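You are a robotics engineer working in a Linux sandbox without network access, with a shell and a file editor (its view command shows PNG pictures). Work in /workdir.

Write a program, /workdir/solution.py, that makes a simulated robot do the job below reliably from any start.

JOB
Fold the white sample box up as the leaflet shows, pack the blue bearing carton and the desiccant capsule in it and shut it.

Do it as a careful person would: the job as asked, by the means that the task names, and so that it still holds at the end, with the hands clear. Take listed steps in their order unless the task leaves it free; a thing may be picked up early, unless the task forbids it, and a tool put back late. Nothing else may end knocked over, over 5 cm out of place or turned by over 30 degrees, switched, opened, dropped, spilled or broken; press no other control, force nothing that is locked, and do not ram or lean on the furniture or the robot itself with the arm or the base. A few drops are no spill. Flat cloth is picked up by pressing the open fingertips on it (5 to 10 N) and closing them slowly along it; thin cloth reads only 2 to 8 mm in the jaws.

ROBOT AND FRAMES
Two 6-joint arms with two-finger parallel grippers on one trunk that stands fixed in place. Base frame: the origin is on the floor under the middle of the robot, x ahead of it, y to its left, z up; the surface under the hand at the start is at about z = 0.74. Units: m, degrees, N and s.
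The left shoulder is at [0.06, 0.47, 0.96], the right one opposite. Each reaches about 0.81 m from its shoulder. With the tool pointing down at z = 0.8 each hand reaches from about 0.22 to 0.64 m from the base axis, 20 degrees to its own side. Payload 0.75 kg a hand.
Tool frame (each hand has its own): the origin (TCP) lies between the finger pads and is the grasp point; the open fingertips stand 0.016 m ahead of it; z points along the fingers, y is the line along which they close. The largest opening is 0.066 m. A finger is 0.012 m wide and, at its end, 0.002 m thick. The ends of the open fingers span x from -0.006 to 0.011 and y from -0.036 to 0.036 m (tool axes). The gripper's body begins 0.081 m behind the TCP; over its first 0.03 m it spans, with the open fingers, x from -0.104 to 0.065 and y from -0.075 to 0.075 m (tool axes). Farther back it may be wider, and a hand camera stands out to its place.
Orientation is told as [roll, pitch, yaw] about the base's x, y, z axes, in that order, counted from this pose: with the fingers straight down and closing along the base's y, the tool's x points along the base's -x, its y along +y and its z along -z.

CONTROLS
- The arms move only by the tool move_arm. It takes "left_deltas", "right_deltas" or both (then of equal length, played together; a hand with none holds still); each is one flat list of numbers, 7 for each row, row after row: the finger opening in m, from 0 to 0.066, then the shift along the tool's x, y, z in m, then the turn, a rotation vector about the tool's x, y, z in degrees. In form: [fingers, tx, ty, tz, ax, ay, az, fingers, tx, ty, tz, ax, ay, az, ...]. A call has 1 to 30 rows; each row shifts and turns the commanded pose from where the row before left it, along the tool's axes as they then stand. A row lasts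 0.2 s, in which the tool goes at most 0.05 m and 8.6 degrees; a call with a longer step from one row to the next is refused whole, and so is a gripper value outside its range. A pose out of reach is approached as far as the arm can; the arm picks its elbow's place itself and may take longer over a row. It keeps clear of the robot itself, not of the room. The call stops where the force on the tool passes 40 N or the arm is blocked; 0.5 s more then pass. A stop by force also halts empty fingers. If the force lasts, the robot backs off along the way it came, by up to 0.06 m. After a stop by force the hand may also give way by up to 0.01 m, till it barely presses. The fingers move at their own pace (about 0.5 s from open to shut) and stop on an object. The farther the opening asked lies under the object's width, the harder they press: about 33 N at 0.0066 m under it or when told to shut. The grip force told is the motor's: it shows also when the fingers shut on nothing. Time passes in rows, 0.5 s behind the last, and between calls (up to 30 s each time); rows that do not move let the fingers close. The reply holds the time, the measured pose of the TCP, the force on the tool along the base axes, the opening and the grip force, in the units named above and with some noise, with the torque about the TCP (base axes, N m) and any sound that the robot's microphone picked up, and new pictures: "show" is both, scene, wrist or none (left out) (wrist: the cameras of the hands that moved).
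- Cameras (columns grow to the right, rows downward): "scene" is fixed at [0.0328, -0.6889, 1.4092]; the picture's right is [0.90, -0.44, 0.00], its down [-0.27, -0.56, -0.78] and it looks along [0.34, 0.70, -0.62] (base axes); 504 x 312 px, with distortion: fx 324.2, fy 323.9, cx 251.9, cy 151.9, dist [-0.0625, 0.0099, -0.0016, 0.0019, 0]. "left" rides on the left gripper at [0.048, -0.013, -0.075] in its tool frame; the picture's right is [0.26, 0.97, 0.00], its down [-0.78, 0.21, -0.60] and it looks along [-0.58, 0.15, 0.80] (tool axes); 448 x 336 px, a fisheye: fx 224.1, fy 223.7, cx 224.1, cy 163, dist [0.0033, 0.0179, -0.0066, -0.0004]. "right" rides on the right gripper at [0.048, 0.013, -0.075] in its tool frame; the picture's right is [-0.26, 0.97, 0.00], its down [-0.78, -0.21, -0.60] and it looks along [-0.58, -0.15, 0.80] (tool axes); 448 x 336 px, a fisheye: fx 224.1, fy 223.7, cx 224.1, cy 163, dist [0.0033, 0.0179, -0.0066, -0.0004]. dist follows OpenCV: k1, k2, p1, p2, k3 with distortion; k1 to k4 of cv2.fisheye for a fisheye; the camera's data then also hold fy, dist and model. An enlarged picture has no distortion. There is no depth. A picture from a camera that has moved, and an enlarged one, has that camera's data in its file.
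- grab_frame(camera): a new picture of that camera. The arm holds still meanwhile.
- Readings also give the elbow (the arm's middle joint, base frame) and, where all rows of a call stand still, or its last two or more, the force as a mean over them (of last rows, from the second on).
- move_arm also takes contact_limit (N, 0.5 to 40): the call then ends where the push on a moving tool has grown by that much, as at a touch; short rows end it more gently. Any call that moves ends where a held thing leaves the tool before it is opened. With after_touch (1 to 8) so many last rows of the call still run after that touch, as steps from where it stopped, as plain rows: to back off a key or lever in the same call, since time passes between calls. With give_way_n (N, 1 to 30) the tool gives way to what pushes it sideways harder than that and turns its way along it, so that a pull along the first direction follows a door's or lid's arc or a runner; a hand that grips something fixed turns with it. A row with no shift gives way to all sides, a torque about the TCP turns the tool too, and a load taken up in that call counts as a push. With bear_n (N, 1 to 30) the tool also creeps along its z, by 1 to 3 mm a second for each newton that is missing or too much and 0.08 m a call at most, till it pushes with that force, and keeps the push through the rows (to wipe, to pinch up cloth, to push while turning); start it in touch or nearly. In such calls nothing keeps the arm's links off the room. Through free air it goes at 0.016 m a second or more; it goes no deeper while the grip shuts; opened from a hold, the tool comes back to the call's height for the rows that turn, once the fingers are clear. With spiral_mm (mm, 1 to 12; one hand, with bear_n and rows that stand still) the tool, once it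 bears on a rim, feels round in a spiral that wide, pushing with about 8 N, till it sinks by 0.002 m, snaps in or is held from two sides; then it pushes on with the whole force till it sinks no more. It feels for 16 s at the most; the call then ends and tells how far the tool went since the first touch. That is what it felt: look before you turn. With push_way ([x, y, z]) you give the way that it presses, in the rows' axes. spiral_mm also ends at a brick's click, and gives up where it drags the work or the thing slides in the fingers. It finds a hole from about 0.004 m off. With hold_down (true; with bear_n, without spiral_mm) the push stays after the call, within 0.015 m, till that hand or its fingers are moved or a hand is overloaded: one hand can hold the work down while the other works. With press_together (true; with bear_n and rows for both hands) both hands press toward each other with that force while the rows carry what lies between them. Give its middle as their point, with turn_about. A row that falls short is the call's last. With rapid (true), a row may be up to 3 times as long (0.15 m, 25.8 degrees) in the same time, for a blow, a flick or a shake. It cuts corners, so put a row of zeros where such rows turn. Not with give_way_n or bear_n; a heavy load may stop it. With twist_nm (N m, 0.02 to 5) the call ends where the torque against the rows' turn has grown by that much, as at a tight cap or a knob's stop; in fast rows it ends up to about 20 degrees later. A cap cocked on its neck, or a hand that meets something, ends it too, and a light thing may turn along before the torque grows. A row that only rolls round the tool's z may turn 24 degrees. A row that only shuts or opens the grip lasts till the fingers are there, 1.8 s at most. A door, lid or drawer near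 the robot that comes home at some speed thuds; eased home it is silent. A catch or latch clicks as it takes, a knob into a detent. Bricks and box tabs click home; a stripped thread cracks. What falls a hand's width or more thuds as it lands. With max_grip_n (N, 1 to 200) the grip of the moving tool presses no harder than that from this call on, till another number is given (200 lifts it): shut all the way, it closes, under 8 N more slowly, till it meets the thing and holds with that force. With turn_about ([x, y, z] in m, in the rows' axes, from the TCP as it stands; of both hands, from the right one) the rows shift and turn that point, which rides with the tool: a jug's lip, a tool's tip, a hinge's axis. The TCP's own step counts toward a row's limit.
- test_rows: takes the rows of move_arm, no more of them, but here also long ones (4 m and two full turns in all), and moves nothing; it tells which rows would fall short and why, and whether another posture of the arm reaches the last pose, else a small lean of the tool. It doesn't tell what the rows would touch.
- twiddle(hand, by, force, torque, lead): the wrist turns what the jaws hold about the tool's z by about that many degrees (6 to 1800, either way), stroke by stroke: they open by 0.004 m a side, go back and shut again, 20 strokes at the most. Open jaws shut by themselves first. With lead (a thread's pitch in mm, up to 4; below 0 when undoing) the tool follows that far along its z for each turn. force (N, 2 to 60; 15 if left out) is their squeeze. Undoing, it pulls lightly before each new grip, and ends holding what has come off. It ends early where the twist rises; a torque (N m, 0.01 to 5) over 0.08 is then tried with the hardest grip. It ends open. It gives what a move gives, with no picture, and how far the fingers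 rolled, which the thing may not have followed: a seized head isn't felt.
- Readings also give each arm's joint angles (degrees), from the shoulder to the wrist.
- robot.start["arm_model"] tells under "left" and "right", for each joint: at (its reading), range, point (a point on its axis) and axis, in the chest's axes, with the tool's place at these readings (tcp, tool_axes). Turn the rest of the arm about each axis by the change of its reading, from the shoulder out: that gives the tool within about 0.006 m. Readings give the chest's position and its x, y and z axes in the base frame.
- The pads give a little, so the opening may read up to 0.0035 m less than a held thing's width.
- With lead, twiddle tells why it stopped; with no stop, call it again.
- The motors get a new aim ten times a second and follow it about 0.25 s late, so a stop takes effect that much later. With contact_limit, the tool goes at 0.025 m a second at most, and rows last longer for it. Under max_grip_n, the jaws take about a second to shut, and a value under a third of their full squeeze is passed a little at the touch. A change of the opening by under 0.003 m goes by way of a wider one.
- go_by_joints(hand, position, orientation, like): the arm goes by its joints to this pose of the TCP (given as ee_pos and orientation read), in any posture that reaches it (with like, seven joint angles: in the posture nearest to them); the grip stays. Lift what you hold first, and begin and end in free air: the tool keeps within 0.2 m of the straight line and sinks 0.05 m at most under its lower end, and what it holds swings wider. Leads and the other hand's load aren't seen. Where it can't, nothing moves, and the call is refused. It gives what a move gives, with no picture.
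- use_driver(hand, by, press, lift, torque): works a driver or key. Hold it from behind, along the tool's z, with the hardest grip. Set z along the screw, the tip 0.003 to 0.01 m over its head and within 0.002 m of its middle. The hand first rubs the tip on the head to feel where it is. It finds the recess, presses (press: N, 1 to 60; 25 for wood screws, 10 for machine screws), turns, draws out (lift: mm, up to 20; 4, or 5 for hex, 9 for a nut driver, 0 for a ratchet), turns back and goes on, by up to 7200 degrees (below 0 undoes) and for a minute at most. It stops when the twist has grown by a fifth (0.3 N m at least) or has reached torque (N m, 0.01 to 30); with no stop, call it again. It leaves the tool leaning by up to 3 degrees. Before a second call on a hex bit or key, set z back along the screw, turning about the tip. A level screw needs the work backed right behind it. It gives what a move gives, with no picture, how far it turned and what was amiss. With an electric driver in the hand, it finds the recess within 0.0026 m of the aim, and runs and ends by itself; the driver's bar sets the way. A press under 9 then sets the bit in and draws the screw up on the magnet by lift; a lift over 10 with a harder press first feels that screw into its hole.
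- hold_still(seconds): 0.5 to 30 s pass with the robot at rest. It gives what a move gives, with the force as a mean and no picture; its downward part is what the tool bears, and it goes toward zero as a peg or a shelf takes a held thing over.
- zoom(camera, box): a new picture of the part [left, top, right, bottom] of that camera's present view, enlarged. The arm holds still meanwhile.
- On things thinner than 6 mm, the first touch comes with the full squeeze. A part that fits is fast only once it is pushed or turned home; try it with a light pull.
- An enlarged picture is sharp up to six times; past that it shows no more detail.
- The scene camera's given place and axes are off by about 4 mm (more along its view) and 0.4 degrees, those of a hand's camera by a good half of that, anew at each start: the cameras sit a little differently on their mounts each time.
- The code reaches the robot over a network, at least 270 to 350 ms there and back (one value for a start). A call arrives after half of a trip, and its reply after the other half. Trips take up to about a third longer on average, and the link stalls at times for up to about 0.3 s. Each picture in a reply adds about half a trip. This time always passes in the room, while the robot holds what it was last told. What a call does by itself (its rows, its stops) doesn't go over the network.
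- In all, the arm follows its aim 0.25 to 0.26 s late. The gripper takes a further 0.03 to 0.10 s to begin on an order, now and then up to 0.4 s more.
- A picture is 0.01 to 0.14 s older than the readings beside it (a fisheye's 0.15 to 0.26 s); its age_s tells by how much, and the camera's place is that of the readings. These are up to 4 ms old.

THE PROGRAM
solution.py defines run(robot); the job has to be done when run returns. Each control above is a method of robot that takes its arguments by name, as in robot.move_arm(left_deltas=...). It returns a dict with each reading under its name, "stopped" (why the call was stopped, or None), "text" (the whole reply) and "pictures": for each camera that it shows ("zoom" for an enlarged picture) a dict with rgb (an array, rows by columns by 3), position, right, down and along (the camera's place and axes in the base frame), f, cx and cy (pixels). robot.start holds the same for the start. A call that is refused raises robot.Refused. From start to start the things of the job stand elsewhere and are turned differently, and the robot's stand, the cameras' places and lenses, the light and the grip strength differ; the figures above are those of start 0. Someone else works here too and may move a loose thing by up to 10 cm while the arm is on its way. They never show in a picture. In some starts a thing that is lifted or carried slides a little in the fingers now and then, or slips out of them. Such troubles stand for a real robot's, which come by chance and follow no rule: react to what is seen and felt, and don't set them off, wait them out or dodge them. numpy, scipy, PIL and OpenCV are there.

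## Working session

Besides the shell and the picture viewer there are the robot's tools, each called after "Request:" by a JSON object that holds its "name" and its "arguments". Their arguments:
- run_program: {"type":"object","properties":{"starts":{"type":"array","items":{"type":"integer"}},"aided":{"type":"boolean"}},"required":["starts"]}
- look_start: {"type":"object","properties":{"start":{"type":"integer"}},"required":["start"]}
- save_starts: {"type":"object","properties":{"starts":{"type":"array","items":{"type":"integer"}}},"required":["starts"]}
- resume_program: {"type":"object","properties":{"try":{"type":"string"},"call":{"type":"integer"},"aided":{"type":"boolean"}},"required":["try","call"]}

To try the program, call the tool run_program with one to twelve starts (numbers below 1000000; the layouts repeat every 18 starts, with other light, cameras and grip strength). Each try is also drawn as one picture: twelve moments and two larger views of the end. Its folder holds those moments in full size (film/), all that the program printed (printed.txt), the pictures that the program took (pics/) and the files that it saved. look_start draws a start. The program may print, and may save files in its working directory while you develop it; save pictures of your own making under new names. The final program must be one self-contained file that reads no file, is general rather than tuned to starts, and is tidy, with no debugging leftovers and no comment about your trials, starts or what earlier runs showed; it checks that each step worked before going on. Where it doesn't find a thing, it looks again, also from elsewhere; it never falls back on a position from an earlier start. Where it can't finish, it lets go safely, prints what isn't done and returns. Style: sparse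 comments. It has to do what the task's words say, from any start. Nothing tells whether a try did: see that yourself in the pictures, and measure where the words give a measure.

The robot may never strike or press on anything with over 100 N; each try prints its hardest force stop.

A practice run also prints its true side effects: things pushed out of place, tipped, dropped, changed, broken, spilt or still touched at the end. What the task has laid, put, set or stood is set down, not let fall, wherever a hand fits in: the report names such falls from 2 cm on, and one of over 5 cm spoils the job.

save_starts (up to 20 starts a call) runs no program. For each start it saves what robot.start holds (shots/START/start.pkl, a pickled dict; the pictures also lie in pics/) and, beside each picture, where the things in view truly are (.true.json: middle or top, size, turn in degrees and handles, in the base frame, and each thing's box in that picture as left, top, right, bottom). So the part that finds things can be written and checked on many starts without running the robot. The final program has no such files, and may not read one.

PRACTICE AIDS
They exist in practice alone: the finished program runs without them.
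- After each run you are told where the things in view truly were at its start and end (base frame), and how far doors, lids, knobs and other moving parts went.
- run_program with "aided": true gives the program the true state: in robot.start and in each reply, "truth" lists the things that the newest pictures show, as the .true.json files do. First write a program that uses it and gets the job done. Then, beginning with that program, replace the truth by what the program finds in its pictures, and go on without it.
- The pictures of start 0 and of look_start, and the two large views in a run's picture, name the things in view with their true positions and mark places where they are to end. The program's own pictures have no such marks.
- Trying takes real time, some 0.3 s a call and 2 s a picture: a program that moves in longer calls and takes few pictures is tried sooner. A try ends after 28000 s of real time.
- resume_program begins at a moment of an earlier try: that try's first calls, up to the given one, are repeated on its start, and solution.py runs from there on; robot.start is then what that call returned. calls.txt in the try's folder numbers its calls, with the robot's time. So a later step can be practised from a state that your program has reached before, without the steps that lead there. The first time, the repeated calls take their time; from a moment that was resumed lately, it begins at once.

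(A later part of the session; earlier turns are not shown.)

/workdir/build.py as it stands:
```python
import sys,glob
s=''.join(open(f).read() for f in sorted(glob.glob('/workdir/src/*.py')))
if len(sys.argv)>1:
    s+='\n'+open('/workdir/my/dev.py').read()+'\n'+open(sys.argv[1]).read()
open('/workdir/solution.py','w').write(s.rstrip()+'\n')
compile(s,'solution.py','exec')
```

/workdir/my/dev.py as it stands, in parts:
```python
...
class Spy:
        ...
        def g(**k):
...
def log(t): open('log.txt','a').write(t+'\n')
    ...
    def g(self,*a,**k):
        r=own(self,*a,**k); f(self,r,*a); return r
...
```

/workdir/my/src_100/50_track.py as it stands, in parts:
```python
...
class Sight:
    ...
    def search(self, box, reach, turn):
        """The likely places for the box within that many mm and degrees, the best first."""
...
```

```bash
cd /workdir; cat my/lg.sh; cat my/brief.py; cat my/dev.py; cat my/e4.py; ls runs | tail -15
```

```text
# my/lg.sh RUNDIR FROM TO : compact log
sed -n "/$2/,/$3/p" runs/$1/log.txt | sed -E 's/ F=[0-9?]+ T=[0-9?]+ I=[0-9?]+//; s/ (far|near|fFE|nFE)=(8[6-9]|9[0-2])\??//g; s/ z0.74[01]//; s/ tilt0//; s/box 0//; s/\|[0-9]+s\]/]/; s/^[a-z_]*>//' | cut -c1-${4:-230}
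# anomalies of the newest N runs
import sys,re,glob,os,collections
for d in sorted(glob.glob('/workdir/runs/*'),key=os.path.getmtime)[-int(sys.argv[1]):]:
    L=[l.strip() for l in open(d+'/log.txt')]; cnt=collections.Counter(); notes=[]; last=''; worst=0; q=1; ck=[]; rest={}
    for l in L:
        if l.startswith('^after'):
            cnt[l[7:]]+=1; rest[l[7:]]=last
        elif l.startswith('CHECK'): ck.append(l[11:].replace(' call','').replace(' ','_',l.count(' ')-3))
        elif l.startswith('^err'):
            v=l.split(); worst=max(worst,abs(int(v[1])),abs(int(v[2]))); q=min(q,float(re.search(r'q([\d.-]+)',l)[1]))
            big=[x for x in v[4:] if ':' in x and not x.endswith('?') and abs(int(x.split(':')[1]))>(5 if x[0] in 'Fn' and 'E' not in x or x.startswith('far') else 9)]
            if big or 'UNSURE' in l: notes.append(re.search(r'\[(\d+)',last)[1]+':'+','.join(big)+'U'*('UNSURE' in l))
        elif l.startswith('^track') or l=='^sight False': notes.append((re.search(r'\[(\d+)',last) or '??')[1]+l)
        elif l.startswith('^offset'): notes.append(l[1:11]+'..'+l[-3:])
        elif not l.startswith('^'):
            last=l
            if 'stopped' in l: notes.append('STOP '+l.split()[0].split('>')[-1]+l.split()[1].split('|')[0]+(' FORCE' if 'force' in l else ' lost' if 'left the' in l else l[-80:]))
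    print('==',os.path.basename(d),' '.join(ck)); print('   repeats:',{k:v for k,v in cnt.items() if v>1},f'| worst {worst} mm, q>={q}'); print('  ',' | '.join(notes))
    def g(step,*ks): return ' '.join((re.search(rf' ({k}=\S+)',rest.get(step,'')) or [0,'-'])[1] for k in ks)
    print('  ',g('raise the near side','far','near'),g('crease the top of the front wall','F','T','I'),g('fold the flap','B','L','Fl','fW','nW'),'END',' '.join(x for x in last.split('|l')[0].split() if re.match(r'(B|L|Fl|.W|T|I)=',x)))
# dev helpers (appended by build.py in practice only)
import pickle, os, glob, time, sys
np.set_printoptions(suppress=True, precision=3, linewidth=200)
TRUTH={'front':'front wall','top':'wall top','inner':'inner wall','back':'back wall','lid':'lid','flap':'lid flap','far':'left side','near':'right side','far front ear':'left front ear','near front ear':'right front ear','far back ear':'left back ear','near back ear':'right back ear','far wing':'left lid wing','near wing':'right lid wing'}
SHORT={'front':'F','top':'T','inner':'I','back':'B','lid':'L','flap':'Fl','far':'far','near':'near','far front ear':'fFE','near front ear':'nFE','far back ear':'fBE','near back ear':'nBE','far wing':'fW','near wing':'nW'}
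class Spy:
    def __init__(s, robot, n0=0):
        s.r=robot; s.start=robot.start; s.Refused=robot.Refused; s.n=n0; s.truth={}; s.fresh={}; s.seen={}; s.clock=0; s.pics=[]; s.note(robot.start)
    def note(s, r):
        s.clock=r.get('clock',s.clock)
        if r.get('truth'):
            s.fresh={t['name']:t for t in r['truth']}; s.truth.update(s.fresh); s.seen.update(s.fresh)
    def __getattr__(s, name):
        f=getattr(s.r,name)
        def g(**k):
            if name=='move_arm': s.seen={}
            r=f(**k); s.n+=1; s.note(r); s.last=r
            if not MOCK and name=='move_arm' and JOB and JOB.box:
                try:
                    rig=JOB.rig; out=''
                    for h in HANDS:
                        a=copy.copy(rig.arms[h]); a.read(r); b=JOB.box
                        out+=f" |{h[0]}{'*' if h+'_deltas' in k else ' '}{b.local(a.pose.p).round()} e{(b.R.T@(a.pose.p-a.goal.p)/MM).round()} g{a.gap/MM:.0f} F{(b.R.T@a.force).round()}".replace('. ',' ').replace('.]',']').replace('  ',' ')
                    pickle.dump((s.n,([f.name for f in __import__('traceback').extract_stack()],r.get('stopped')),{h:(a.commanded,a.sag.copy(),a.lag.copy(),h+'_deltas' in k) for h,a in rig.arms.items()},{n:v for n,v in r.items() if n not in('pictures','truth','text')}),open('wrench.pkl','ab'))
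                    fr=[f.name for f in __import__('traceback').extract_stack()[:-1] if f.filename.endswith('solution.py') and f.name not in('move','play','_mv','run','experiment','<lambda>','achieve','bend','whole','g','persist')]
                    open('log.txt','a').write(f"{'>'.join(fr[-2:])} {say_truth(s) if s.truth else s.n}{out} {r.get('stopped') or ''}\n")
                    open('text.txt','a').write(f"--- {s.n}\n{r.get('text','')[:1500]}\n")
                except Exception as e: open('log.txt','a').write(f'{s.n} {e!r}\n')
            for key in r:
                if 'sound' in key or 'heard' in key or 'short' in key or 'click' in key: print('   ##',key,r[key] if not isinstance(r[key],dict) else '')
            return r
        return g
def true_box(spy):
    T=spy.truth; b=T['white sample box']; yaw=wrap((b['yaw']-180)*DEG)
    est=[]
    for n,full in TRUTH.items():
        t=spy.fresh.get('white sample box '+full)
        if t and n in('front','back','top','inner','lid','flap','far','near'):
            a=PANELS[n][2]; est.append(wrap(np.arctan2(t['axis'][1],t['axis'][0])-np.arctan2(a[1],a[0])-yaw))
    if est: yaw+=np.clip(np.mean(est),-.5*DEG,.5*DEG)
    return Box(b['centre'][0],b['centre'][1],yaw,{n:T['white sample box '+f]['now'] for n,f in TRUTH.items() if 'white sample box '+f in T})
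def say_truth(spy):
    b=true_box(spy); t=spy.truth['white sample box']
    return f"[{spy.n}|{spy.clock:.0f}s] box {b.x:.3f} {b.y:.3f} z{t['centre'][2]:.3f} {b.yaw/DEG:.1f} tilt{t['tilt']} "+' '.join(f"{SHORT[n]}={a:.0f}"+('' if 'white sample box '+TRUTH[n] in spy.fresh else '?') for n,a in b.angles.items() if abs(a)>=1)
def save(job,name):
    spy=job.rig.robot; job.rig.robot=None
    pickle.dump((spy.n,spy.truth,dump(job)),open(f'ck_{name}.pkl','wb')); job.rig.robot=spy
    open('log.txt','a').write(f'CHECKPOINT {name} call {spy.n}\n')
def dump(o,memo=None):
    memo={} if memo is None else memo
    if isinstance(o,(list,tuple)): return type(o)(dump(v,memo) for v in o)
    if isinstance(o,dict): return {k:dump(v,memo) for k,v in o.items()}
    if type(o).__name__ in globals() and hasattr(o,'__dict__') and not callable(o):
        if id(o) not in memo:
            memo[id(o)]=d={'__class__':type(o).__name__}; d.update({k:dump(v,memo) for k,v in vars(o).items() if not(type(o).__name__=='View' and isinstance(v,np.ndarray) and v.size>5000)})
        return memo[id(o)]
    return o
def undump(o,memo):
    if isinstance(o,(list,tuple)): return type(o)(undump(v,memo) for v in o)
    if isinstance(o,dict):
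        if '__class__' not in o: return {k:undump(v,memo) for k,v in o.items()}
        if id(o) not in memo:
            c=globals()[o['__class__']]; memo[id(o)]=x=c.__new__(c); x.__dict__.update({k:undump(v,memo) for k,v in o.items() if k!='__class__'})
        return memo[id(o)]
    return o
def load(robot,run,name):
    here=os.getcwd().split('_')[-1] if 'start' in os.getcwd() else 'start'+os.environ.get('START','*')
    n,truth,d=pickle.load(open(glob.glob(f'/workdir/runs/{run}_{here}/ck_{name}.pkl')[0],'rb'))
    job=undump(d,{}); job.rig.robot=Spy(robot,n); job.rig.robot.truth=truth|job.rig.robot.truth
    return job
def snap(job,label,cams=(),zoom=True):
    spy=job.rig.robot; k=len(spy.pics)
    if zoom:
        v=job.scene; c=job.box.at(0,0,30); u=v.project(c); r=0.21*v.focal[0]/np.linalg.norm(c-v.p)
        b=np.clip([u[0]-r,u[1]-r*.62,u[0]+r,u[1]+r*.62],0,[503,311,503,311])
        p=spy.zoom(camera='scene',box=[int(x) for x in b])['pictures']['zoom']; spy.pics.append((label,p['rgb']))
    for c in cams: spy.pics.append((label,spy.grab_frame(camera=c)['pictures'][c]['rgb']))
def tips(job):
    out=''
    for h,a in job.rig.arms.items():
        out+=f" {h[0]}:{job.box.local(a.pose.p).round(1)} e{(job.box.R.T@(a.pose.p-a.goal.p)/MM).round(1)} g{a.gap/MM:.1f} F{(job.box.R.T@a.force).round()}"
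    return out
def sheet(spy,cols=4):
    if not spy.pics: return
    ims=spy.pics[-16:]; rows=(len(ims)+cols-1)//cols; M=np.zeros((rows*313,cols*450,3),np.uint8)
    for k,(l,im) in enumerate(ims):
        s=min(450/im.shape[1],313/im.shape[0]); im=cv2.resize(im[...,::-1],None,fx=s,fy=s,interpolation=cv2.INTER_AREA)[:313,:450]; r,c=divmod(k,cols)
        M[r*313:r*313+im.shape[0],c*450:c*450+im.shape[1]]=im; cv2.putText(M,l,(c*450+3,r*313+15),0,0.55,(0,0,255),2)
    cv2.imwrite('sheet.png',M); cv2.imwrite('/workdir/my/sheet.png',M)
def run(robot):
    import traceback
    global SPY
    SPY=None
    try: experiment(robot)
    except Exception: print(' < '.join(f'{f.name}:{f.lineno}' for f in traceback.extract_tb(sys.exc_info()[2])[::-1]),repr(sys.exc_info()[1])[:400])
    if SPY: sheet(SPY)
MOCK=False; JOB=None
def resume(robot,run,name):
    global SPY,JOB
    JOB=job=load(robot,run,name); SPY=job.rig.robot
    if not hasattr(job.rig,'span'): job.rig.span=WORK_SPAN
    if not hasattr(job.rig,'tones'): job.rig.tones={}
    for a in job.rig.arms.values(): a.margin=getattr(a,'margin',.004)
    if not hasattr(job.rig.left,'readings'):
        for a in job.rig.arms.values(): a.read(robot.start); a.sag=SAG.copy()
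        job.rig.anchor()
    return job,job.rig,job.box
def finger(p,R,gap,s,force=(0,0,0)):
    return Pose(p-R[:,1]*s*gap/2,R,gap,force)
def fing(job,h):
    a=job.rig.arms[h]; P=a.pose; b=job.box; z=b.R.T@P.R[:,2]
    return f"{h[0]}+{b.local(P.p+P.R[:,1]*a.gap/2).round(1)} -{b.local(P.p-P.R[:,1]*a.gap/2).round(1)} lean{(np.arcsin(z[:2])/DEG).round(1)} g{a.gap/MM:.1f} F{(b.R.T@a.force).round()}"
def close_up(job,label,h,s=0,r=45):
    spy=job.rig.robot; gap=job.rig.arms[h].gap; sy=1 if h=='right' else -1
    d=TIP+EY*s*gap/2-vec(.048,.013*sy,-.075); c=np.array([[-.26*sy,.97,0],[-.78,-.21*sy,-.6],[-.58,-.15*sy,.8]])@d
    u=c[:2]/np.hypot(*c[:2])*np.arctan2(np.hypot(*c[:2]),c[2])*224+(224,163)
    p=spy.zoom(camera=h,box=[int(x) for x in (u[0]-r,u[1]-r*.7,u[0]+r,u[1]+r*.7)])['pictures']['zoom']; spy.pics.append((label,p['rgb']))
    print(label,say_truth(spy) if spy.truth else '','\n   ',fing(job,h))
def ang(job,*names):
    spy=job.rig.robot
    return ' '.join(f"{SHORT[n]}={spy.truth['white sample box '+TRUTH[n]]['now']}"+('' if 'white sample box '+TRUTH[n] in spy.fresh else '?') for n in names)


USE_TRUTH={'box':False,'items':False}
FULL={'carton':'blue bearing carton','capsule':'desiccant capsule'}
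def truth_box(job):
    t=true_box(job.rig.robot); R,d=getattr(job,'offset',(0,vec(0,0)))
    return Box(*((rz(R)@vec(t.x,t.y,0))[:2]+d),t.yaw+R,t.angles)
def truth_item(job,name):
    t=job.rig.robot.truth.get(FULL[name])
    if t is None: return None
    R,d=getattr(job,'offset',(0,vec(0,0)))
    return vec(*((rz(R)@vec(*t['centre']))[:2]+d),t['yaw']*DEG+R)
def pack_view(v): return {k:x for k,x in vars(v).items() if k in 'rgb size focal centre model dist told_p told_R p R hand q arms span tone'.split()}
def record(kind,views,**k):
    if MOCK: return
    n=len(glob.glob('look_*.pkl'))
    pickle.dump(dict(kind=kind,call=SPY.n,views=[pack_view(v) for v in views],truth=vars(truth_box(JOB) if SPY.truth else JOB.box or Box()),fresh=list(SPY.seen),
        items={m:truth_item(JOB,m) for m in FULL},held={h:bool(a.goal.force.any()) for h,a in JOB.rig.arms.items()},**k),open(f'look_{n:03d}.pkl','wb'))
def log(t): open('log.txt','a').write(t+'\n')
OWN={n:globals().get(n) for n in ('track','find_blank','locate_item','spot_item','bare_table')}
def track(box,views,hinges,*a,**k):
    record('track',views,prior=vars(box),hinges=hinges)
    if MOCK:
        LASTBOX[:]=[box]; return box,not os.environ.get('UNSURE')
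    if USE_TRUTH['box']: return truth_box(JOB),True
    t0=time.time(); r=OWN['track'](box,views,hinges,*a,**k); b=r[0]; ev,cnt=getattr(b,'support',(0,1))
    tail=f" q{ev/max(cnt,1):.2f}"+('' if r[1] else ' UNSURE')
    if b is None: log('^track None'+tail)
    elif SPY.truth:
        t=truth_box(JOB)
        log(f'^err {(b.x-t.x)/MM:.0f} {(b.y-t.y)/MM:.0f} {(b.yaw-t.yaw)/DEG:.0f} '+' '.join(f'{SHORT[n]}:{b.angles[n]-t.angles[n]:.0f}'+('' if 'white sample box '+TRUTH[n] in SPY.seen else '?') for n in HINGES if abs(b.angles[n]-t.angles[n])>(25 if n in('top','inner') else 3.5))+tail)
    else: log(f'^seen {b.x:.3f} {b.y:.3f} {b.yaw/DEG:.1f} '+' '.join(f'{SHORT[n]}={b.angles[n]:.0f}' for n in HINGES if abs(b.angles[n])>3)+tail)
    return r
def find_blank(view):
    record('blank',[view])
    if MOCK and LASTBOX: return LASTBOX[0]
    return true_box(SPY) if USE_TRUTH['box'] or MOCK else OWN['find_blank'](view)
LASTBOX=[]
def locate_item(name,view,near,*a):
    record('locate',[view],name=name,near=near)
    if MOCK: return near
    r=truth_item(JOB,name) if USE_TRUTH['items'] else OWN['locate_item'](name,view,near,*a)
    log(f'^locate {name} {r} true {truth_item(JOB,name)}'); return r
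def spot_item(name,views,*a):
    if name=='carton': record('spot',views)
    if MOCK: return MOCK_ITEMS.get(name,truth_item(JOB,name))
    r=truth_item(JOB,name) if USE_TRUTH['items'] else OWN['spot_item'](name,views,*a)
    log(f'^spot {name} {r} true {truth_item(JOB,name)}'); return r
def bare_table(*a): return True if USE_TRUTH['items'] or MOCK else OWN['bare_table'](*a)
MOCK_ITEMS={}
def surveyed(job):
    if not SPY.truth or MOCK: return log(f'^span {job.rig.span[0]:.3f} {[round(float(t),2) for t in job.rig.tones.values()]}')
    t=true_box(SPY); b=job.box; R=b.yaw-t.yaw; job.offset=(R,vec(b.x,b.y)-(rz(R)@vec(t.x,t.y,0))[:2])
    log(f'^span {job.rig.span[0]:.3f} {[round(float(t),2) for t in job.rig.tones.values()]}')
    log(f'^offset {(b.x-t.x)/MM:.1f} {(b.y-t.y)/MM:.1f} {R/DEG:.1f} tips {len(job.rig.calibration.tips)}')
def after(cls,name,f):
    own=getattr(cls,name)
    def g(self,*a,**k):
        r=own(self,*a,**k); f(self,r,*a); return r
    setattr(cls,name,g)
after(Job,'survey',lambda job,r:surveyed(job))
after(Job,'sight',lambda job,r,*a:log(f'^sight {r}'))
after(Sight,'fits',lambda s,r,box:setattr(box,'support',s.support(box)))
OWN['achieve']=Job.achieve
def achieve(job,what,done,act,check,*a,**k): return OWN['achieve'](job,what,done,act,lambda:(check(),log('^after '+what)),*a,**k)
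Job.achieve=achieve
STAGES=['survey','clear','place','sides','front ears','front','rolled','back ears','back','lid','packed','shut']
def whole(robot,run=None,after=None,until=None):
    global SPY,JOB
    if run: job=resume(robot,run,after)[0]
    else: SPY=Spy(robot); JOB=job=Job(SPY)
    try:
        for n,(what,f) in list(zip(STAGES,job.steps()))[STAGES.index(after)+1 if run else 0:STAGES.index(until)+1 if until else None]:
            job.persist(what,f); save(job,n)
        print('DONE')
    finally:
        if not until: job.withdraw()
def experiment(robot):
    whole(robot)
103_start556
104_start556
105_start513
106_start2021
106_start2023
106_start2024
106_start2025
106_start2028
106_start2029
107_start2016
107_start2023
107_start2027
107_start2028
107_start2032
107_start2033
```

```bash
cd /workdir; cat src/20_model.py src/35_hand.py; cat my/mock.py
```

```text
# ---------------------------------------------------------------- the blank
# Box frame: origin on the table under the middle of the floor panel, y toward the rolled front wall,
# x toward the "far" side wall. Outlines are in mm, anticlockwise.

HALF = 1.4 * MM


def mirrored(points):
    return [(-x, y) for x, y in points[::-1]]


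def both_halves(points):
    return points + mirrored(points)


def make_panels():
    """name: (parent, point on the hinge, hinge axis, outline)"""
    panels = {
        "floor": (None, (0, 0), (1, 0), both_halves([(76.5, -81.6), (76.5, 81.6)])),
        "front": ("floor", (0, 81.6), (1, 0), both_halves([(76.5, 81.6), (77.8, 87.7), (77.8, 131.7), (73.6, 131.7)])),
        "top": ("front", (0, 130.7), (1, 0), both_halves([(73.6, 131.7), (73.5, 137.4)])),
        "inner": ("top", (0, 137.4), (1, 0), both_halves(
            [(73.5, 137.4), (70.7, 185.9), (59.7, 185.9), (57.5, 188.9), (26.6, 188.9), (24.2, 185.9)])),
        "back": ("floor", (0, -81.6), (-1, 0), both_halves([(72.4, -131.2), (76.2, -131.2), (76.2, -81.6)])),
        "lid": ("back", (0, -130.7), (-1, 0), both_halves(
            [(67, -284.6), (72.4, -284.6), (72.4, -277.5), (72.4, -137.5), (72.4, -131.2)])),
        "flap": ("lid", (0, -283.6), (-1, 0), both_halves([(55.1, -324.7), (67, -284.6)])),
    }
    for side, s in (("far", 1), ("near", -1)):
        flip = list if s > 0 else mirrored
        panels[side] = ("floor", (76.5 * s, 0), (0, -s), flip(
            [(76.5, -79), (80.2, -79), (123.3, -79), (125.2, -79), (125.2, 79), (123.3, 79), (80.2, 79), (76.5, 79)]))
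        panels[side + " front ear"] = (side, (0, 78.2), (1, 0), flip(
            [(80.2, 79), (123.3, 79), (123.3, 119.5), (113.4, 139.3), (80.2, 139.3)]))
        panels[side + " back ear"] = (side, (0, -78.2), (-1, 0), flip(
            [(80.2, -134.2), (113.3, -134.2), (123.3, -114.3), (123.3, -79), (80.2, -79)]))
        panels[side + " wing"] = ("lid", (71.9 * s, 0), (0, -s), flip(
            [(72.4, -277.5), (112.6, -261), (112.6, -181.8), (104.9, -166.2), (96.7, -153.5), (88, -144),
             (80, -138.7), (72.4, -137.5)]))
    return {name: (parent, vec(*pivot, 0) * MM, vec(*axis, 0), np.array(outline) * MM)
            for name, (parent, pivot, axis, outline) in panels.items()}


PANELS = make_panels()
NAMES = list(PANELS)
HINGES = NAMES[1:]
SLOTS = [np.array([(a, 73.7), (a, 78.7), (b, 78.7), (b, 73.7)]) * MM for a, b in ((23.5, 60.6), (-60.6, -23.5))]


def within(outline, p):
    return cv2.pointPolygonTest((outline / MM).astype(np.float32), (float(p[0] / MM), float(p[1] / MM)), False) > 0


def sample_edges(step=4 * MM):
    """Points along all outlines: panel, place, outward normal, and the panel across a crease (-1 at a cut)."""
    found = []
    for k, name in enumerate(NAMES):
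        for outline in [PANELS[name][3]] + (SLOTS if name == "floor" else []):
            for a, b in zip(outline, np.roll(outline, -1, 0)):
                length = np.linalg.norm(b - a)
                if length < 7 * MM:
                    continue
                along = (b - a) / length
                out = vec(along[1], -along[0])
                n = max(1, int((length - 3 * MM) / step))
                for s in (np.arange(n) + 0.5) / n * (length - 3 * MM) + 1.5 * MM:
                    p = a + s * along
                    across = [j for j, m in enumerate(NAMES) if j != k and within(PANELS[m][3], p + out * 0.6 * MM)]
                    found.append((k, [*p, 0], [*out, 0], across[0] if across else -1))
    return [np.array(column) for column in zip(*found)]


EDGE_PANEL, EDGE_POINT, EDGE_OUT, EDGE_ACROSS = sample_edges()


class Box:
    """Place of the box on the table and the angle of each crease (degrees)."""

    def __init__(self, x=0.0, y=0.0, yaw=0.0, angles=None):
        self.x, self.y, self.yaw = x, y, yaw
        self.angles = dict.fromkeys(HINGES, 0.0) | (angles or {})

    def copy(self, angles=None):
        return Box(self.x, self.y, self.yaw, self.angles | (angles or {}))

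    @property
    def R(self):
        return rz(self.yaw)

    @property
    def rolled(self):
        """The front wall springs half open unless the inner wall holds it."""
        return self.angles["front"] > 78

    def at(self, x, y, z):
        """A point given in mm in the box frame, in the base frame."""
        return vec(self.x, self.y, TABLE) + self.R @ vec(x, y, z) * MM

    def local(self, p):
        return self.R.T @ (p - vec(self.x, self.y, TABLE)) / MM

    def frames(self):
        """For each panel, what carries a point of the flat blank's mid-plane to the base frame."""
        frames = {"floor": (self.R, vec(self.x, self.y, TABLE + HALF))}
        for name in HINGES:
            parent, pivot, axis, _ = PANELS[name]
            R, t = frames[parent]
            turn = rotation(axis * self.angles[name] * DEG)
            frames[name] = (R @ turn, t + R @ (pivot - turn @ pivot))
        return frames


# ---------------------------------------------------------------- the shape of the arms

def block(x0, x1, y0, y1, z0, z1):
    return np.array([(x, y, z) for x in (x0, x1) for y in (y0, y1) for z in (z0, z1)], float)


FINGER = np.array([(x, y, z) for z, xs, ys in ((16, (-1, 8.8), (0, 2.5)), (-41, (-24, 24), (4, 25)),
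                                               (-51, (-25, 25), (4.5, 25.5))) for x in xs for y in ys])
FINGER_ROOT = block(-20, 20, 5, 25.5, -81, -51)
BODY = [np.r_[block(-20, 20, -76, 76, -104, -76), block(-34, 34, -20, 20, -104, -98)],
        block(-24, 24, -22, 22, -160, -104),
        block(-24, 24, -32, 32, -225, -160),
        np.r_[block(-107, -100, -22, 22, -122, -95), block(-70, -62, -22, 22, -138, -113)],
        block(-70, -24, -12, 12, -138, -122)]
LENS = block(38, 64, -13, 13, -92, -66)


def hand_parts(hand, gap):
    """Convex pieces of a hand in its tool frame; the first two are the fingers."""
    sides = [(part + EY * gap / MM / 2) * vec(1, s, 1) for part in (FINGER, FINGER_ROOT) for s in (1, -1)]
    return [part * MM for part in sides + BODY + [LENS + EY * (13 if hand == "right" else -13)]]


def headroom(hand, p, R, gap):
    """How far a hand with its TCP at p stays from the plate that the arms stand on."""
    ways = np.array([ry(a)[:, 2] for a in np.linspace(0, np.pi / 2, 7)])
    return min(((part @ R.T + p - (PLATE_EDGE, 0, PLATE_TOP)) @ ways.T).min(0).max() for part in hand_parts(hand, gap))


def arm_parts(hand, q, gap):
    p, R, axes, points = forward(hand, q)
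    parts = [part @ R.T + p for part in hand_parts(hand, gap)]
    for a, b in ((points[2], points[3]), (points[1], points[2])):
        along = unit(b - a)
        frame = np.array([along, axes[1], np.cross(along, axes[1])])
        parts.append(block(-0.03, np.linalg.norm(b - a) + 0.02, -0.04, 0.04, -0.035, 0.035) @ frame + a)
    return parts


# kinematic dry run with clearances: python3 my/mock.py START
import sys,pickle,json,runpy,os,inspect,numpy as np,mujoco,cv2
from scipy.spatial.transform import Rotation as Rot
from scipy.spatial import ConvexHull
os.makedirs('/tmp/mock',exist_ok=True); os.chdir('/tmp/mock')
G=runpy.run_path('/workdir/solution.py'); G=G['run'].__globals__; G['MOCK']=True
G['SAG'][:]=0; s=int(sys.argv[1]); os.environ['START']=str(s); H=G['HANDS']; blk=G['block']; LIM=float(os.environ.get('LIM',12))
parts={}; LX=float(os.environ.get('LX',.52))
for h in H:
    for n,p in zip('f+ f- root+ root- rail motor wrist bracket strut lens'.split(),G['hand_parts'](h,0)): parts[h[0]+':'+n]=p
    parts[h[0]+':fore']=blk(-.03,.32,-.04,.04,-.035,.035)
for n in G['NAMES']: o=G['PANELS'][n][3]; parts['b:'+n]=np.r_[np.c_[o,0*o[:,0]-.0014],np.c_[o,0*o[:,0]+.0014]]
parts['w:plate']=blk(-.1,.18,-.7,.7,.80,.833); parts['w:table']=blk(.17,1,-.8,.8,.6,.74)
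parts['w:leaflet']=np.array([(x,y,z) for y in(-.4,.15) for x,z in((LX,.74),(LX+.193,.74),(LX+.13,1.005))])
xml='<mujoco><asset>'+''.join(f'<mesh name="{n}" vertex="{" ".join(map(str,p.ravel()))}"/>' for n,p in parts.items())+'</asset><worldbody>'+''.join(f'<body mocap="true"><geom type="mesh" mesh="{n}"/></body>' for n in parts)+'</worldbody></mujoco>'
M=mujoco.MjModel.from_xml_string(xml); D=mujoco.MjData(M); N=list(parts); ID={n:i for i,n in enumerate(N)}; PL={n:(np.eye(3),np.zeros(3)) for n in N}
def put(n,R,p): PL[n]=(R,p); D.mocap_pos[ID[n]]=p; D.mocap_quat[ID[n]]=np.roll(Rot.from_matrix(R).as_quat(),1)
def place(job,gaps):
    for h in H:
        q=job.rig.arms[h].q+job.rig.calibration.offsets(h); p,R,ax,pt=G['forward'](h,q)
        for n in N:
            if n[0]==h[0] and n[2:]!='fore': put(n,R,p+R[:,1]*gaps[h]/2*{'+':1,'-':-1}.get(n[-1],0))
        a=G['unit'](pt[3]-pt[2]); put(h[0]+':fore',np.array([a,ax[1],np.cross(a,ax[1])]).T,pt[2])
    if job.box:
        for n,(R,t) in job.box.frames().items(): put('b:'+n,R,t)
    mujoco.mj_kinematics(M,D)
def pairs(hs):
    L=[n for n in N if n[0]=='l']; R=[n for n in N if n[0]=='r']; B=[n for n in N if n[0]=='b']; A=[n for n in L+R if n[0] in [h[0] for h in hs]]; body=[n for n in A if n[2:] not in('f+','f-')]
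    return {'hands':[(a,b) for a in L for b in R],'plate':[(a,'w:plate') for a in A],'leaflet':[(a,'w:leaflet') for a in A],'table':[(a,'w:table') for a in body],'box':[(a,b) for a in body for b in B]}
def dist(a,b):
    i,j=ID[a],ID[b]
    if np.linalg.norm(D.geom_xpos[i]-D.geom_xpos[j])>M.geom_rbound[i]+M.geom_rbound[j]+.03: return 30
    d=mujoco.mj_geomDistance(M,D,i,j,.03,None)*1000
    return 30 if d==0 else d
PICS=[]
def draw(job,label):
    ims=[]; c=job.box.at(0,-30,70)
    for az,el in ((180,8),(125,35)):
        d=G['rz'](np.radians(az-180))@np.array([np.cos(np.radians(el)),0,-np.sin(np.radians(el))]); r=G['unit'](np.cross(d,[0,0,1])); V=np.array([r,np.cross(d,r),d]); F=[]
        for n in N:
            if n[0]=='w' or n[2:]=='fore': continue
            R,p=PL[n]; P=(parts[n]@R.T+p-c)@V.T; hl=ConvexHull(P)
            for t,e in zip(hl.simplices,hl.equations):
                if e[2]<0: F.append((P[t,2].mean()+.2*(n=='b:floor'),P[t,:2],np.array({'l':(200,120,60),'r':(60,120,200),'b':(235,235,235)}[n[0]])*(.45+.55*abs(e[:3]@[.3,.6,.74]))))
        im=np.full((260,400,3),255,np.uint8)
        for _,P,col in sorted(F,key=lambda f:-f[0]): cv2.fillConvexPoly(im,np.rint((P*800+(200,160))*8).astype(np.int32),col.tolist(),cv2.LINE_AA,3)
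        cv2.putText(im,label,(3,14),0,.5,(0,0,255),1); ims.append(im)
    PICS.append(np.hstack(ims))
def caller():
    return '<'.join(f'{f.function}:{f.lineno}' for f in inspect.stack(0)[2:] if f.filename.endswith('solution.py') and f.function not in('move','play','_mv','g','run','experiment','<lambda>','achieve','bend','whole'))
class Mock:
    class Refused(Exception): pass
    def __init__(m):
        m.start=pickle.load(open(f'/workdir/shots/{s}/start.pkl','rb'))
        m.truth=list({t['name']:t for c in ['scene','left','right'] for t in json.load(open(f'/workdir/shots/{s}/pics/000_{c}.true.json'))['things']}.values())
        m.start['truth']=m.truth; m.r={k:v for k,v in m.start.items() if k!='pictures'}; m.r['stopped']=None; m.r['text']=''
        m.P={h:(np.array(m.r[h+'_ee_pos']),Rot.from_euler('xyz',m.r[h+'_orientation'],degrees=True).as_matrix()@G['DOWN']) for h in H}
    def set(m,h,p,R):
        m.P[h]=p,R; m.r[h+'_ee_pos']=p; m.r[h+'_orientation']=Rot.from_matrix(R@G['DOWN']).as_euler('xyz',degrees=True)
    def go_by_joints(m,hand,position,orientation,like):
        m.set(hand,np.array(position),Rot.from_euler('xyz',orientation,degrees=True).as_matrix()@G['DOWN']); return m.r
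    def move_arm(m,**k):
        hs=[h for h in H if h+'_deltas' in k]; rows={h:np.reshape(k[h+'_deltas'],(-1,7)) for h in hs}; job=G['JOB']; best={}; PP=pairs(hs); jump=0; lim=99
        for i in range(len(rows[hs[0]])):
            for h in hs:
                p,R=m.P[h]; row=rows[h][i]; m.set(h,p+R@row[1:4],R@G['rotation'](np.radians(row[4:]))); m.r[h+'_finger_gap']=row[0]
                a=job.rig.arms[h]; q0=a.q; a.read(m.r); jump=max(jump,np.abs(a.q-q0).max()); J=G['JOINT_RANGE']; mg=np.degrees(np.minimum(a.q-J[:,0],J[:,1]-a.q))
                if mg.min()<best.get('joint',(LIM*.7,))[0]: best['joint']=(mg.min(),h,f'q{mg.argmin()+1}')
            place(job,{h:m.r[h+'_finger_gap'] for h in H})
            for key,pp in PP.items():
                d=min((dist(a,b),a,b) for a,b in pp)
                if d[0]<best.get(key,(LIM,))[0]: best[key]=d
        if jump>.3: best['jump']=(np.degrees(jump),'','')
        if os.environ.get('NOBOX'): best.pop('box',0)
        if best.get('jump',(99,))[0]<24: best.pop('jump')
        if best: print('  !',caller(),' '.join(f'{k}={v[0]:.0f}({v[1]} {v[2]})' for k,v in best.items()))
        m.r['clock']+=len(rows[hs[0]])*.2+.85
        return dict(m.r)
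    def hold_still(m,seconds): return dict(m.r)
    def grab_frame(m,camera): return {'pictures':{camera:m.start['pictures'][camera]}}
    def zoom(m,camera,box): return {'pictures':{'zoom':m.start['pictures'][camera]}}
m=Mock()
G['Job'].sight=lambda *a:True
G['unhidden']=lambda v:None
G['sheet']=lambda *a:None
for k in('PLAY','SAG'): G[k]=np.zeros(6)
G['STIFFNESS']=np.full(6,1e9)
if 'load' in G:
    ld=G['load']
    def load(robot,*a):
        tr=m.start.pop('truth'); m.r.pop('truth'); job=ld(robot,*a)
        for h,arm in job.rig.arms.items():
            arm.sag=np.zeros(6); arm.lag=np.zeros(6); arm.commanded=G['forward'](h,arm.wanted)[:2]; m.set(h,*arm.commanded); m.r[h+'_finger_gap']=arm.goal.gap; arm.read(m.r)
        return job
    G['load']=load
G['Arm'].learn=lambda s:None
G['Folder'].note=lambda job,label,*a,**k:draw(job,label) if os.environ.get('DRAW') and any(label.startswith(w) for w in os.environ['DRAW'].split(',')) else None
def achieve(job,what,done,act,check,*a,**k):
    if done() : return
    act()
    if what.startswith('crease'): job.box.angles[what.split()[2]]=14
    if what.startswith('lift the front'): job.box.angles.update(top=10,inner=15)
    if what.startswith('lift the lid'): job.box.angles.update(lid=14)
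    if what.startswith('raise the back'): job.box.angles.update(back=27,lid=14)
    if what.startswith('move the') or what.startswith('pack'): G['MOCK_ITEMS'].update(job.items)
    check()
G['Job'].achieve=achieve
G['Job'].check_hold=lambda *a:None
G['run'](m)
print('clock',round(m.r['clock']))
if PICS:
    PICS=PICS[-12:]; PICS+=[PICS[0]*0+255]*(len(PICS)%2); cv2.imwrite('/workdir/my/mock.png',np.vstack([np.hstack(PICS[k:k+2]) for k in range(0,len(PICS),2)]))
```

```bash
cd /workdir; grep -n "flatten_wing\|after fold the near wing\|after fold the far wing\|^\^err" runs/107_start2032/log.txt | tail -60 | sed -E 's/ F=[0-9?]+ T=[0-9?]+ I=[0-9?]+//; s/ (far|near|fFE|nFE)=(8[6-9]|9[0-2])\??//g; s/ z0.74[01]//; s/ tilt0//; s/box 0//; s/\|[0-9]+s\]/]/; s/[a-z_]*>//' | cut -c1-250
```

```text
63:^err -2 -1 0  q0.59
106:^err -1 1 0  q0.59
118:^err -1 0 -0  q0.59 UNSURE
121:^err -1 -0 -0  q0.59
133:^err -1 0 -0  q0.60
145:^err -1 1 -0  q0.57
150:^err 0 -0 0  q0.57
157:^err -1 -0 -0  q0.57
169:^err 0 1 -0 nFE:37 q0.50
175:^err 1 -0 0  q0.53
182:^err -1 1 -0 nFE:33 q0.52
190:^err -1 -0 -0  q0.49
196:^err -1 -0 -0  q0.50
203:^err -1 -0 -0  q0.50
209:^err -0 0 -0  q0.50
216:^err -1 1 -0  q0.50
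223:^err -0 -0 -0  q0.48
231:^err -0 0 -0  q0.49
244:^err 1 0 -0 fFE:5 q0.42
254:^err 0 1 -0  q0.45
261:^err 0 1 -0  q0.41
269:^err 0 1 -0  q0.45
278:^err -0 1 -0  q0.46
286:^err -1 2 -0  q0.42
294:^err -2 3 -0  q0.43
295:^after fold the far wing
302:^err -1 1 -0  q0.39
306:go [315] .356 -0.076 0.6 B=27 L=8 Fl=-4 fBE=88 fW=70 nBE=90 nW=1? |l [ 0 20 4] e[0 0 1] g66 F[ 2 -4 20] |r*[ 102 -254 126] e[-0 -1 -1] g50 F[ 2 -2 4] 
307:flatten_wing [316] .356 -0.076 0.6 B=27 L=8 Fl=-4 fBE=88 fW=70 nBE=90 nW=1? |l [ 0 20 4] e[0 0 1] g66 F[ 3 -5 20] |r*[ 97 -217 101] e[-1 -1 -2] g26 F[10 0 -7] 
308:flatten_wing [317] .350 -0.079 -3.4 B=28 L=8 Fl=-4 fBE=88 fW=172 nBE=90 nW=1? |l [-4 19 4] e[-4 -1 1] g66 F[ 3 -3 21] |r*[ 34 -225  94] e[ 4 -3 -1] g6 F[ 1 -2 5] 
309:flatten_wing [318] .350 -0.079 -3.4 B=27 L=9 Fl=-4 fBE=88 fW=92 nBE=90 nW=1? |l [-4 19 4] e[-4 -1 1] g66 F[ 2 -5 21] |r*[ 97 -251 126] e[-1 2 -2] g26 F[ 0 -0 -8] 
311:^err -2 2 0  q0.46
312:^after fold the far wing in
319:^err -0 1 -0  q0.39
328:^err -0 2 0  q0.41
329:^after fold the near wing
330:go [340] .355 -0.077 -0.5 B=29 L=6 Fl=-8 fBE=88 fW=92? nBE=89 nW=66 |l [-1 23 4] e[0 2 1] g66 F[-0 0 22] |r*[-107 -252 127] e[-2 1 -0] g50 F[ 3 -1 4] 
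331:flatten_wing [341] .355 -0.077 -0.5 B=29 L=6 Fl=-8 fBE=88 fW=92? nBE=89 nW=66 |l [-1 23 4] e[0 2 1] g66 F[-1 1 22] |r*[ -99 -215 103] e[1 1 1] g23 F[-6 -1 2] 
332:flatten_wing [342] .356 -0.077 0.0 B=29? L=9 Fl=-7 fBE=88 fW=92 nBE=89 nW=172 |l [-0 23 4] e[1 2 1] g66 F[-0 0 23] |r*[ -32 -220  95] e[-2 1 -1] g8 F[-12 -1  5] 
333:flatten_wing [343] .356 -0.077 0.0 B=24 L=9 Fl=-7 fBE=88 fW=92? nBE=89 nW=73 |l [-1 23 4] e[1 2 1] g66 F[ 3 -4 23] |r*[ -95 -252 130] e[3 0 1] g26 F[-1 1 -8] 
335:^err -1 2 -0  q0.41
336:^after fold the near wing in
337:go [347] .356 -0.077 0.0 B=24 L=9 Fl=-7 fBE=88 fW=92? nBE=89 nW=73 |l [-1 23 4] e[1 2 1] g66 F[ 1 -2 22] |r*[-101 -260 118] e[ 0 -0 0] g50 F[4 0 4] 
338:flatten_wing [348] .356 -0.077 0.0 B=24 L=9 Fl=-7 fBE=88 fW=92? nBE=89 nW=73 |l [-1 23 4] e[1 2 1] g66 F[ 2 -3 23] |r*[ -95 -222  95] e[ 2 -0 0] g27 F[-6 -1 6] 
339:flatten_wing [349] .356 -0.077 0.0 B=24? L=10 Fl=-7 fBE=88 fW=92 nBE=89 nW=172 |l [-1 23 4] e[1 2 1] g66 F[ 1 -1 22] |r*[ -29 -225  86] e[-0 1 -0] g8 F[-10 -0  6] 
340:flatten_wing [350] .356 -0.077 0.0 B=22 L=7 Fl=-7 fBE=88 fW=92? nBE=89 nW=77 |l [-1 23 4] e[0 2 1] g66 F[ 0 -2 22] |r*[ -95 -260 119] e[3 0 1] g26 F[ -1  2 -10] 
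342:^err -1 1 -0  q0.41
343:^after fold the near wing in
344:go [354] .356 -0.077 0.0 B=22 L=7 Fl=-7 fBE=88 fW=92? nBE=89 nW=77 |l [-1 23 4] e[0 2 1] g66 F[ 1 -2 22] |r*[ -99 -264 111] e[0 1 0] g50 F[ 2 -1 5] 
345:flatten_wing [355] .356 -0.077 0.0 B=22 L=7 Fl=-7 fBE=88 fW=92? nBE=89 nW=77 |l [-1 23 4] e[0 2 1] g66 F[ 1 -1 23] |r*[ -93 -225  89] e[ 2 -0 0] g29 F[-5 -2 5] 
346:flatten_wing [356] .356 -0.077 0.0 B=22? L=9 Fl=-7 fBE=88 fW=92 nBE=89 nW=172 |l [-1 23 4] e[0 2 1] g66 F[ 1 -1 22] |r*[ -26 -231  79] e[-1 -1 -1] g7 F[-8 -1 6] 
347:flatten_wing [357] .355 -0.077 -0.5 B=19 L=6 Fl=-7 fBE=88 fW=92? nBE=89 nW=80 |l [-1 23 4] e[0 2 1] g66 F[ 2 -1 23] |r*[ -96 -266 111] e[ 2 -1 1] g25 F[ -1  2 -10] 
349:^err -0 1 0  q0.41
350:^after fold the near wing in
351:go [361] .355 -0.077 -0.5 B=19 L=6 Fl=-7 fBE=88 fW=92? nBE=89 nW=80 |l [-1 23 4] e[-0 2 1] g66 F[ 2 -1 22] |r*[ -97 -275  95] e[ 2 -2 -2] g51 F[-4 3 4] 
352:flatten_wing [362] .355 -0.077 -0.5 B=19 L=6 Fl=-7 fBE=88 fW=92? nBE=89 nW=80 |l [-1 23 4] e[-0 2 1] g66 F[-1 -1 23] |r*[ -93 -231  79] e[1 0 1] g28 F[-4 -1 4] 
353:flatten_wing [363] .355 -0.077 -0.5 B=19? L=6 Fl=-7 fBE=88 fW=92 nBE=89 nW=172 |l [-1 23 4] e[0 2 1] g66 F[ 1 -1 23] |r*[ -26 -235  69] e[-1 1 1] g8 F[-7 -0 6] 
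354:flatten_wing [364] .355 -0.077 -0.6 B=19 L=6 Fl=-7 fBE=88 fW=92? nBE=89 nW=81 |l [-1 23 4] e[-0 2 1] g66 F[ 0 -1 22] |r*[ -96 -273  97] e[ 2 -0 1] g25 F[-2 1 -9] 
356:^err -1 2 -0  q0.41
357:^after fold the near wing in
```

```bash
cd /workdir; cat > my/t31.py <<'E'
import re,glob,os,sys
for d in sorted(glob.glob('/workdir/runs/*'),key=os.path.getmtime)[-int(sys.argv[1]):]:
    if not os.path.exists(d+'/log.txt'): continue
    L=[l for l in open(d+'/log.txt') if 'flatten_wing' in l.split(' ')[0] or 'fold_wing' in l.split(' ')[0]]
    out=[]
    for l in L:
        if 'go' in l.split(' ')[0].split('>')[-1:]: continue
        r=re.search(r'\|r\*\[ *(-?\d+)',l)
        if not r: continue
        w='fW' if int(r[1])>0 else 'nW'
        m=re.search(w+r'=(-?\d+\??)',l); g=re.search(r'\|r.* g(\d+) F',l)[1]
        out.append(('F' if 'flatten' in l.split(' ')[0] else 'w')+w[0]+(m[1] if m else '0')+('g'+g if int(g)<15 else ''))
    print(os.path.basename(d),' '.join(out))
E
python3 my/t31.py 32
```

```text
093_start6 wf1g2 wf139g2 wf68 Ff68 Ff172g4 Ff93 wn0g2 wn128g2 wn66 Fn66 Fn164g8 Fn88
094_start2 
094_start1 wf0g2 wf139g2 wf69 Ff69 Ff172g4 Ff92 wn0g2 wn128g2 wn66 Fn66 Fn172g5 Fn93
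094_start0 wf0g2 wf137g2 wf70 Ff70 Ff172g4 Ff93 wn1g2 wn128g2 wn66 Fn66 Fn163g8 Fn87
095_start10 
095_start2 wf0g2 wf139g2 wf68 Ff68 Ff163g8 Ff87 Ff87 Ff100g0 Ff87 wn0g2 wn128g2 wn66 Fn66 Fn169g6 Fn90
095_start14 wf0g2 wf135g3 wf69 Ff69 Ff172g4 Ff93 wn0g2 wn128g2 wn66 Fn66 Fn172g4 Fn92
099_start534 wf0g2 wf140g2 wf68 Ff68 Ff135 Ff139 Ff172g4 Ff92 wn0g2 wn129g2 wn66 Fn66 Fn172g4 Fn93
099_start533 wf0g2 wf139g2 wf68 Ff68 Ff172g3 Ff92 wn0g2 wn128g2 wn66 Fn66 Fn164g8 Fn88
099_start10 wf0g2 wf138g2 wf70 Ff70 Ff172g4 Ff93 wn4g2 wn128g2 wn66 Fn66 Fn172g4 Fn94
100_start556 
100_start557 wf0g2 wf139g2 wf70 Ff70 Ff172g4 Ff92 wn0g2 wn129g2 wn66 Fn66 Fn172g4 Fn92
100_start508 wf0g2 wf140g2 wf69 Ff69 Ff172g4 Ff93 wn0g2 wn128g2 wn66 Fn66 Fn168g6 Fn89
100_start537 wf0g2 wf138g2 wf69 Ff69 Ff172g4 Ff92 wn0g2 wn129g2 wn67 Fn67 Fn159g8 Fn85 Fn85 Fn171g7 Fn93
100_start513 wf0g2 wf138g2 wf69 Ff69 Ff133 Ff91 Ff93g0 Ff77 Ff77 Ff94g0 Ff77 Ff77 Ff89g0 Ff84g0 Ff77 Ff77 Ff172g6 Ff92 wn0g2 wn129g2 wn66 Fn66 Fn172g4 Fn93
101_start556 
102_start556 
103_start556 
104_start556 wf0g2 wf138g2 wf69 Ff69 Ff172g5 Ff92 wn0g2 wn128g2 wn66 Fn66 Fn172g6 Fn92
105_start513 wf0g2 wf139g2 wf70 Ff70 Ff165g7 Ff88 wn-1g2 wn129g2 wn66 Fn67 Fn164g8 Fn88
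106_start2024 wf1g2 wf138g2 wf69 Ff69 Ff172g4 Ff93 wn0g2 wn129g2 wn66 Fn66 Fn166g7 Fn89
106_start2029 wf2g2 wf139g2 wf69 Ff69 Ff171g6 Ff91 wn0g2 wn128g2 wn66 Fn66 Fn172g5 Fn92
106_start2025 wf0g2 wf139g2 wf68 Ff68 Ff172g4 Ff92 wn0g2 wn129g2 wn67 Fn67 Fn172g6 Fn92
106_start2023 wf0g2 wf138g2 wf67 Ff67 Ff158g8 Ff84 Ff84 Ff101g0 Ff84 Ff84 Ff136g0 Ff84 Ff84 Ff141g0 Ff84 wn0g2 wn130g2 wn67 Fn67 Fn172g6 Fn92
106_start2028 wf0g2 wf139g2 wf68 Ff68 Ff172g4 Ff93 wn0g2 wn128g2 wn66 Fn67 Fn172g6 Fn92
106_start2021 wf0g2 wf139g2 wf69 Ff69 Ff172g4 Ff92 wn0g2 wn129g2 wn66 Fn66 Fn166g7 Fn88
107_start2016 
107_start2032 wf0g2 wf138g2 wf70 Ff70 Ff172g6 Ff92 wn0g2 wn128g2 wn66 Fn66 Fn172g8 Fn73 Fn73 Fn172g8 Fn77 Fn77 Fn172g7 Fn80 Fn80 Fn172g8 Fn81
107_start2023 wf0g2 wf138g2 wf68 Ff68 Ff172g6 Ff107 Ff92 Ff92 wn0g2 wn130g2 wn66 Fn66 Fn172g7 Fn122 Fn91 Fn91
107_start2033 wf1g2 wf140g2 wf71 Ff71 Ff172g6 Ff92 wn0g2 wn128g2 wn66 Fn66 Fn172g6 Fn92
107_start2027 wf0g2 wf139g2 wf68 Ff68 Ff172g4 Ff92 wn0g2 wn128g2 wn66 Fn66 Fn172g7 Fn123
107_start2028 wf0g2 wf139g2 wf69 Ff69 Ff172g6 Ff92 wn0g2 wn129g2 wn66 Fn66 Fn172g8 Fn73 Fn73 Fn172g7 Fn77 Fn77 Fn159g2 Fn97
```

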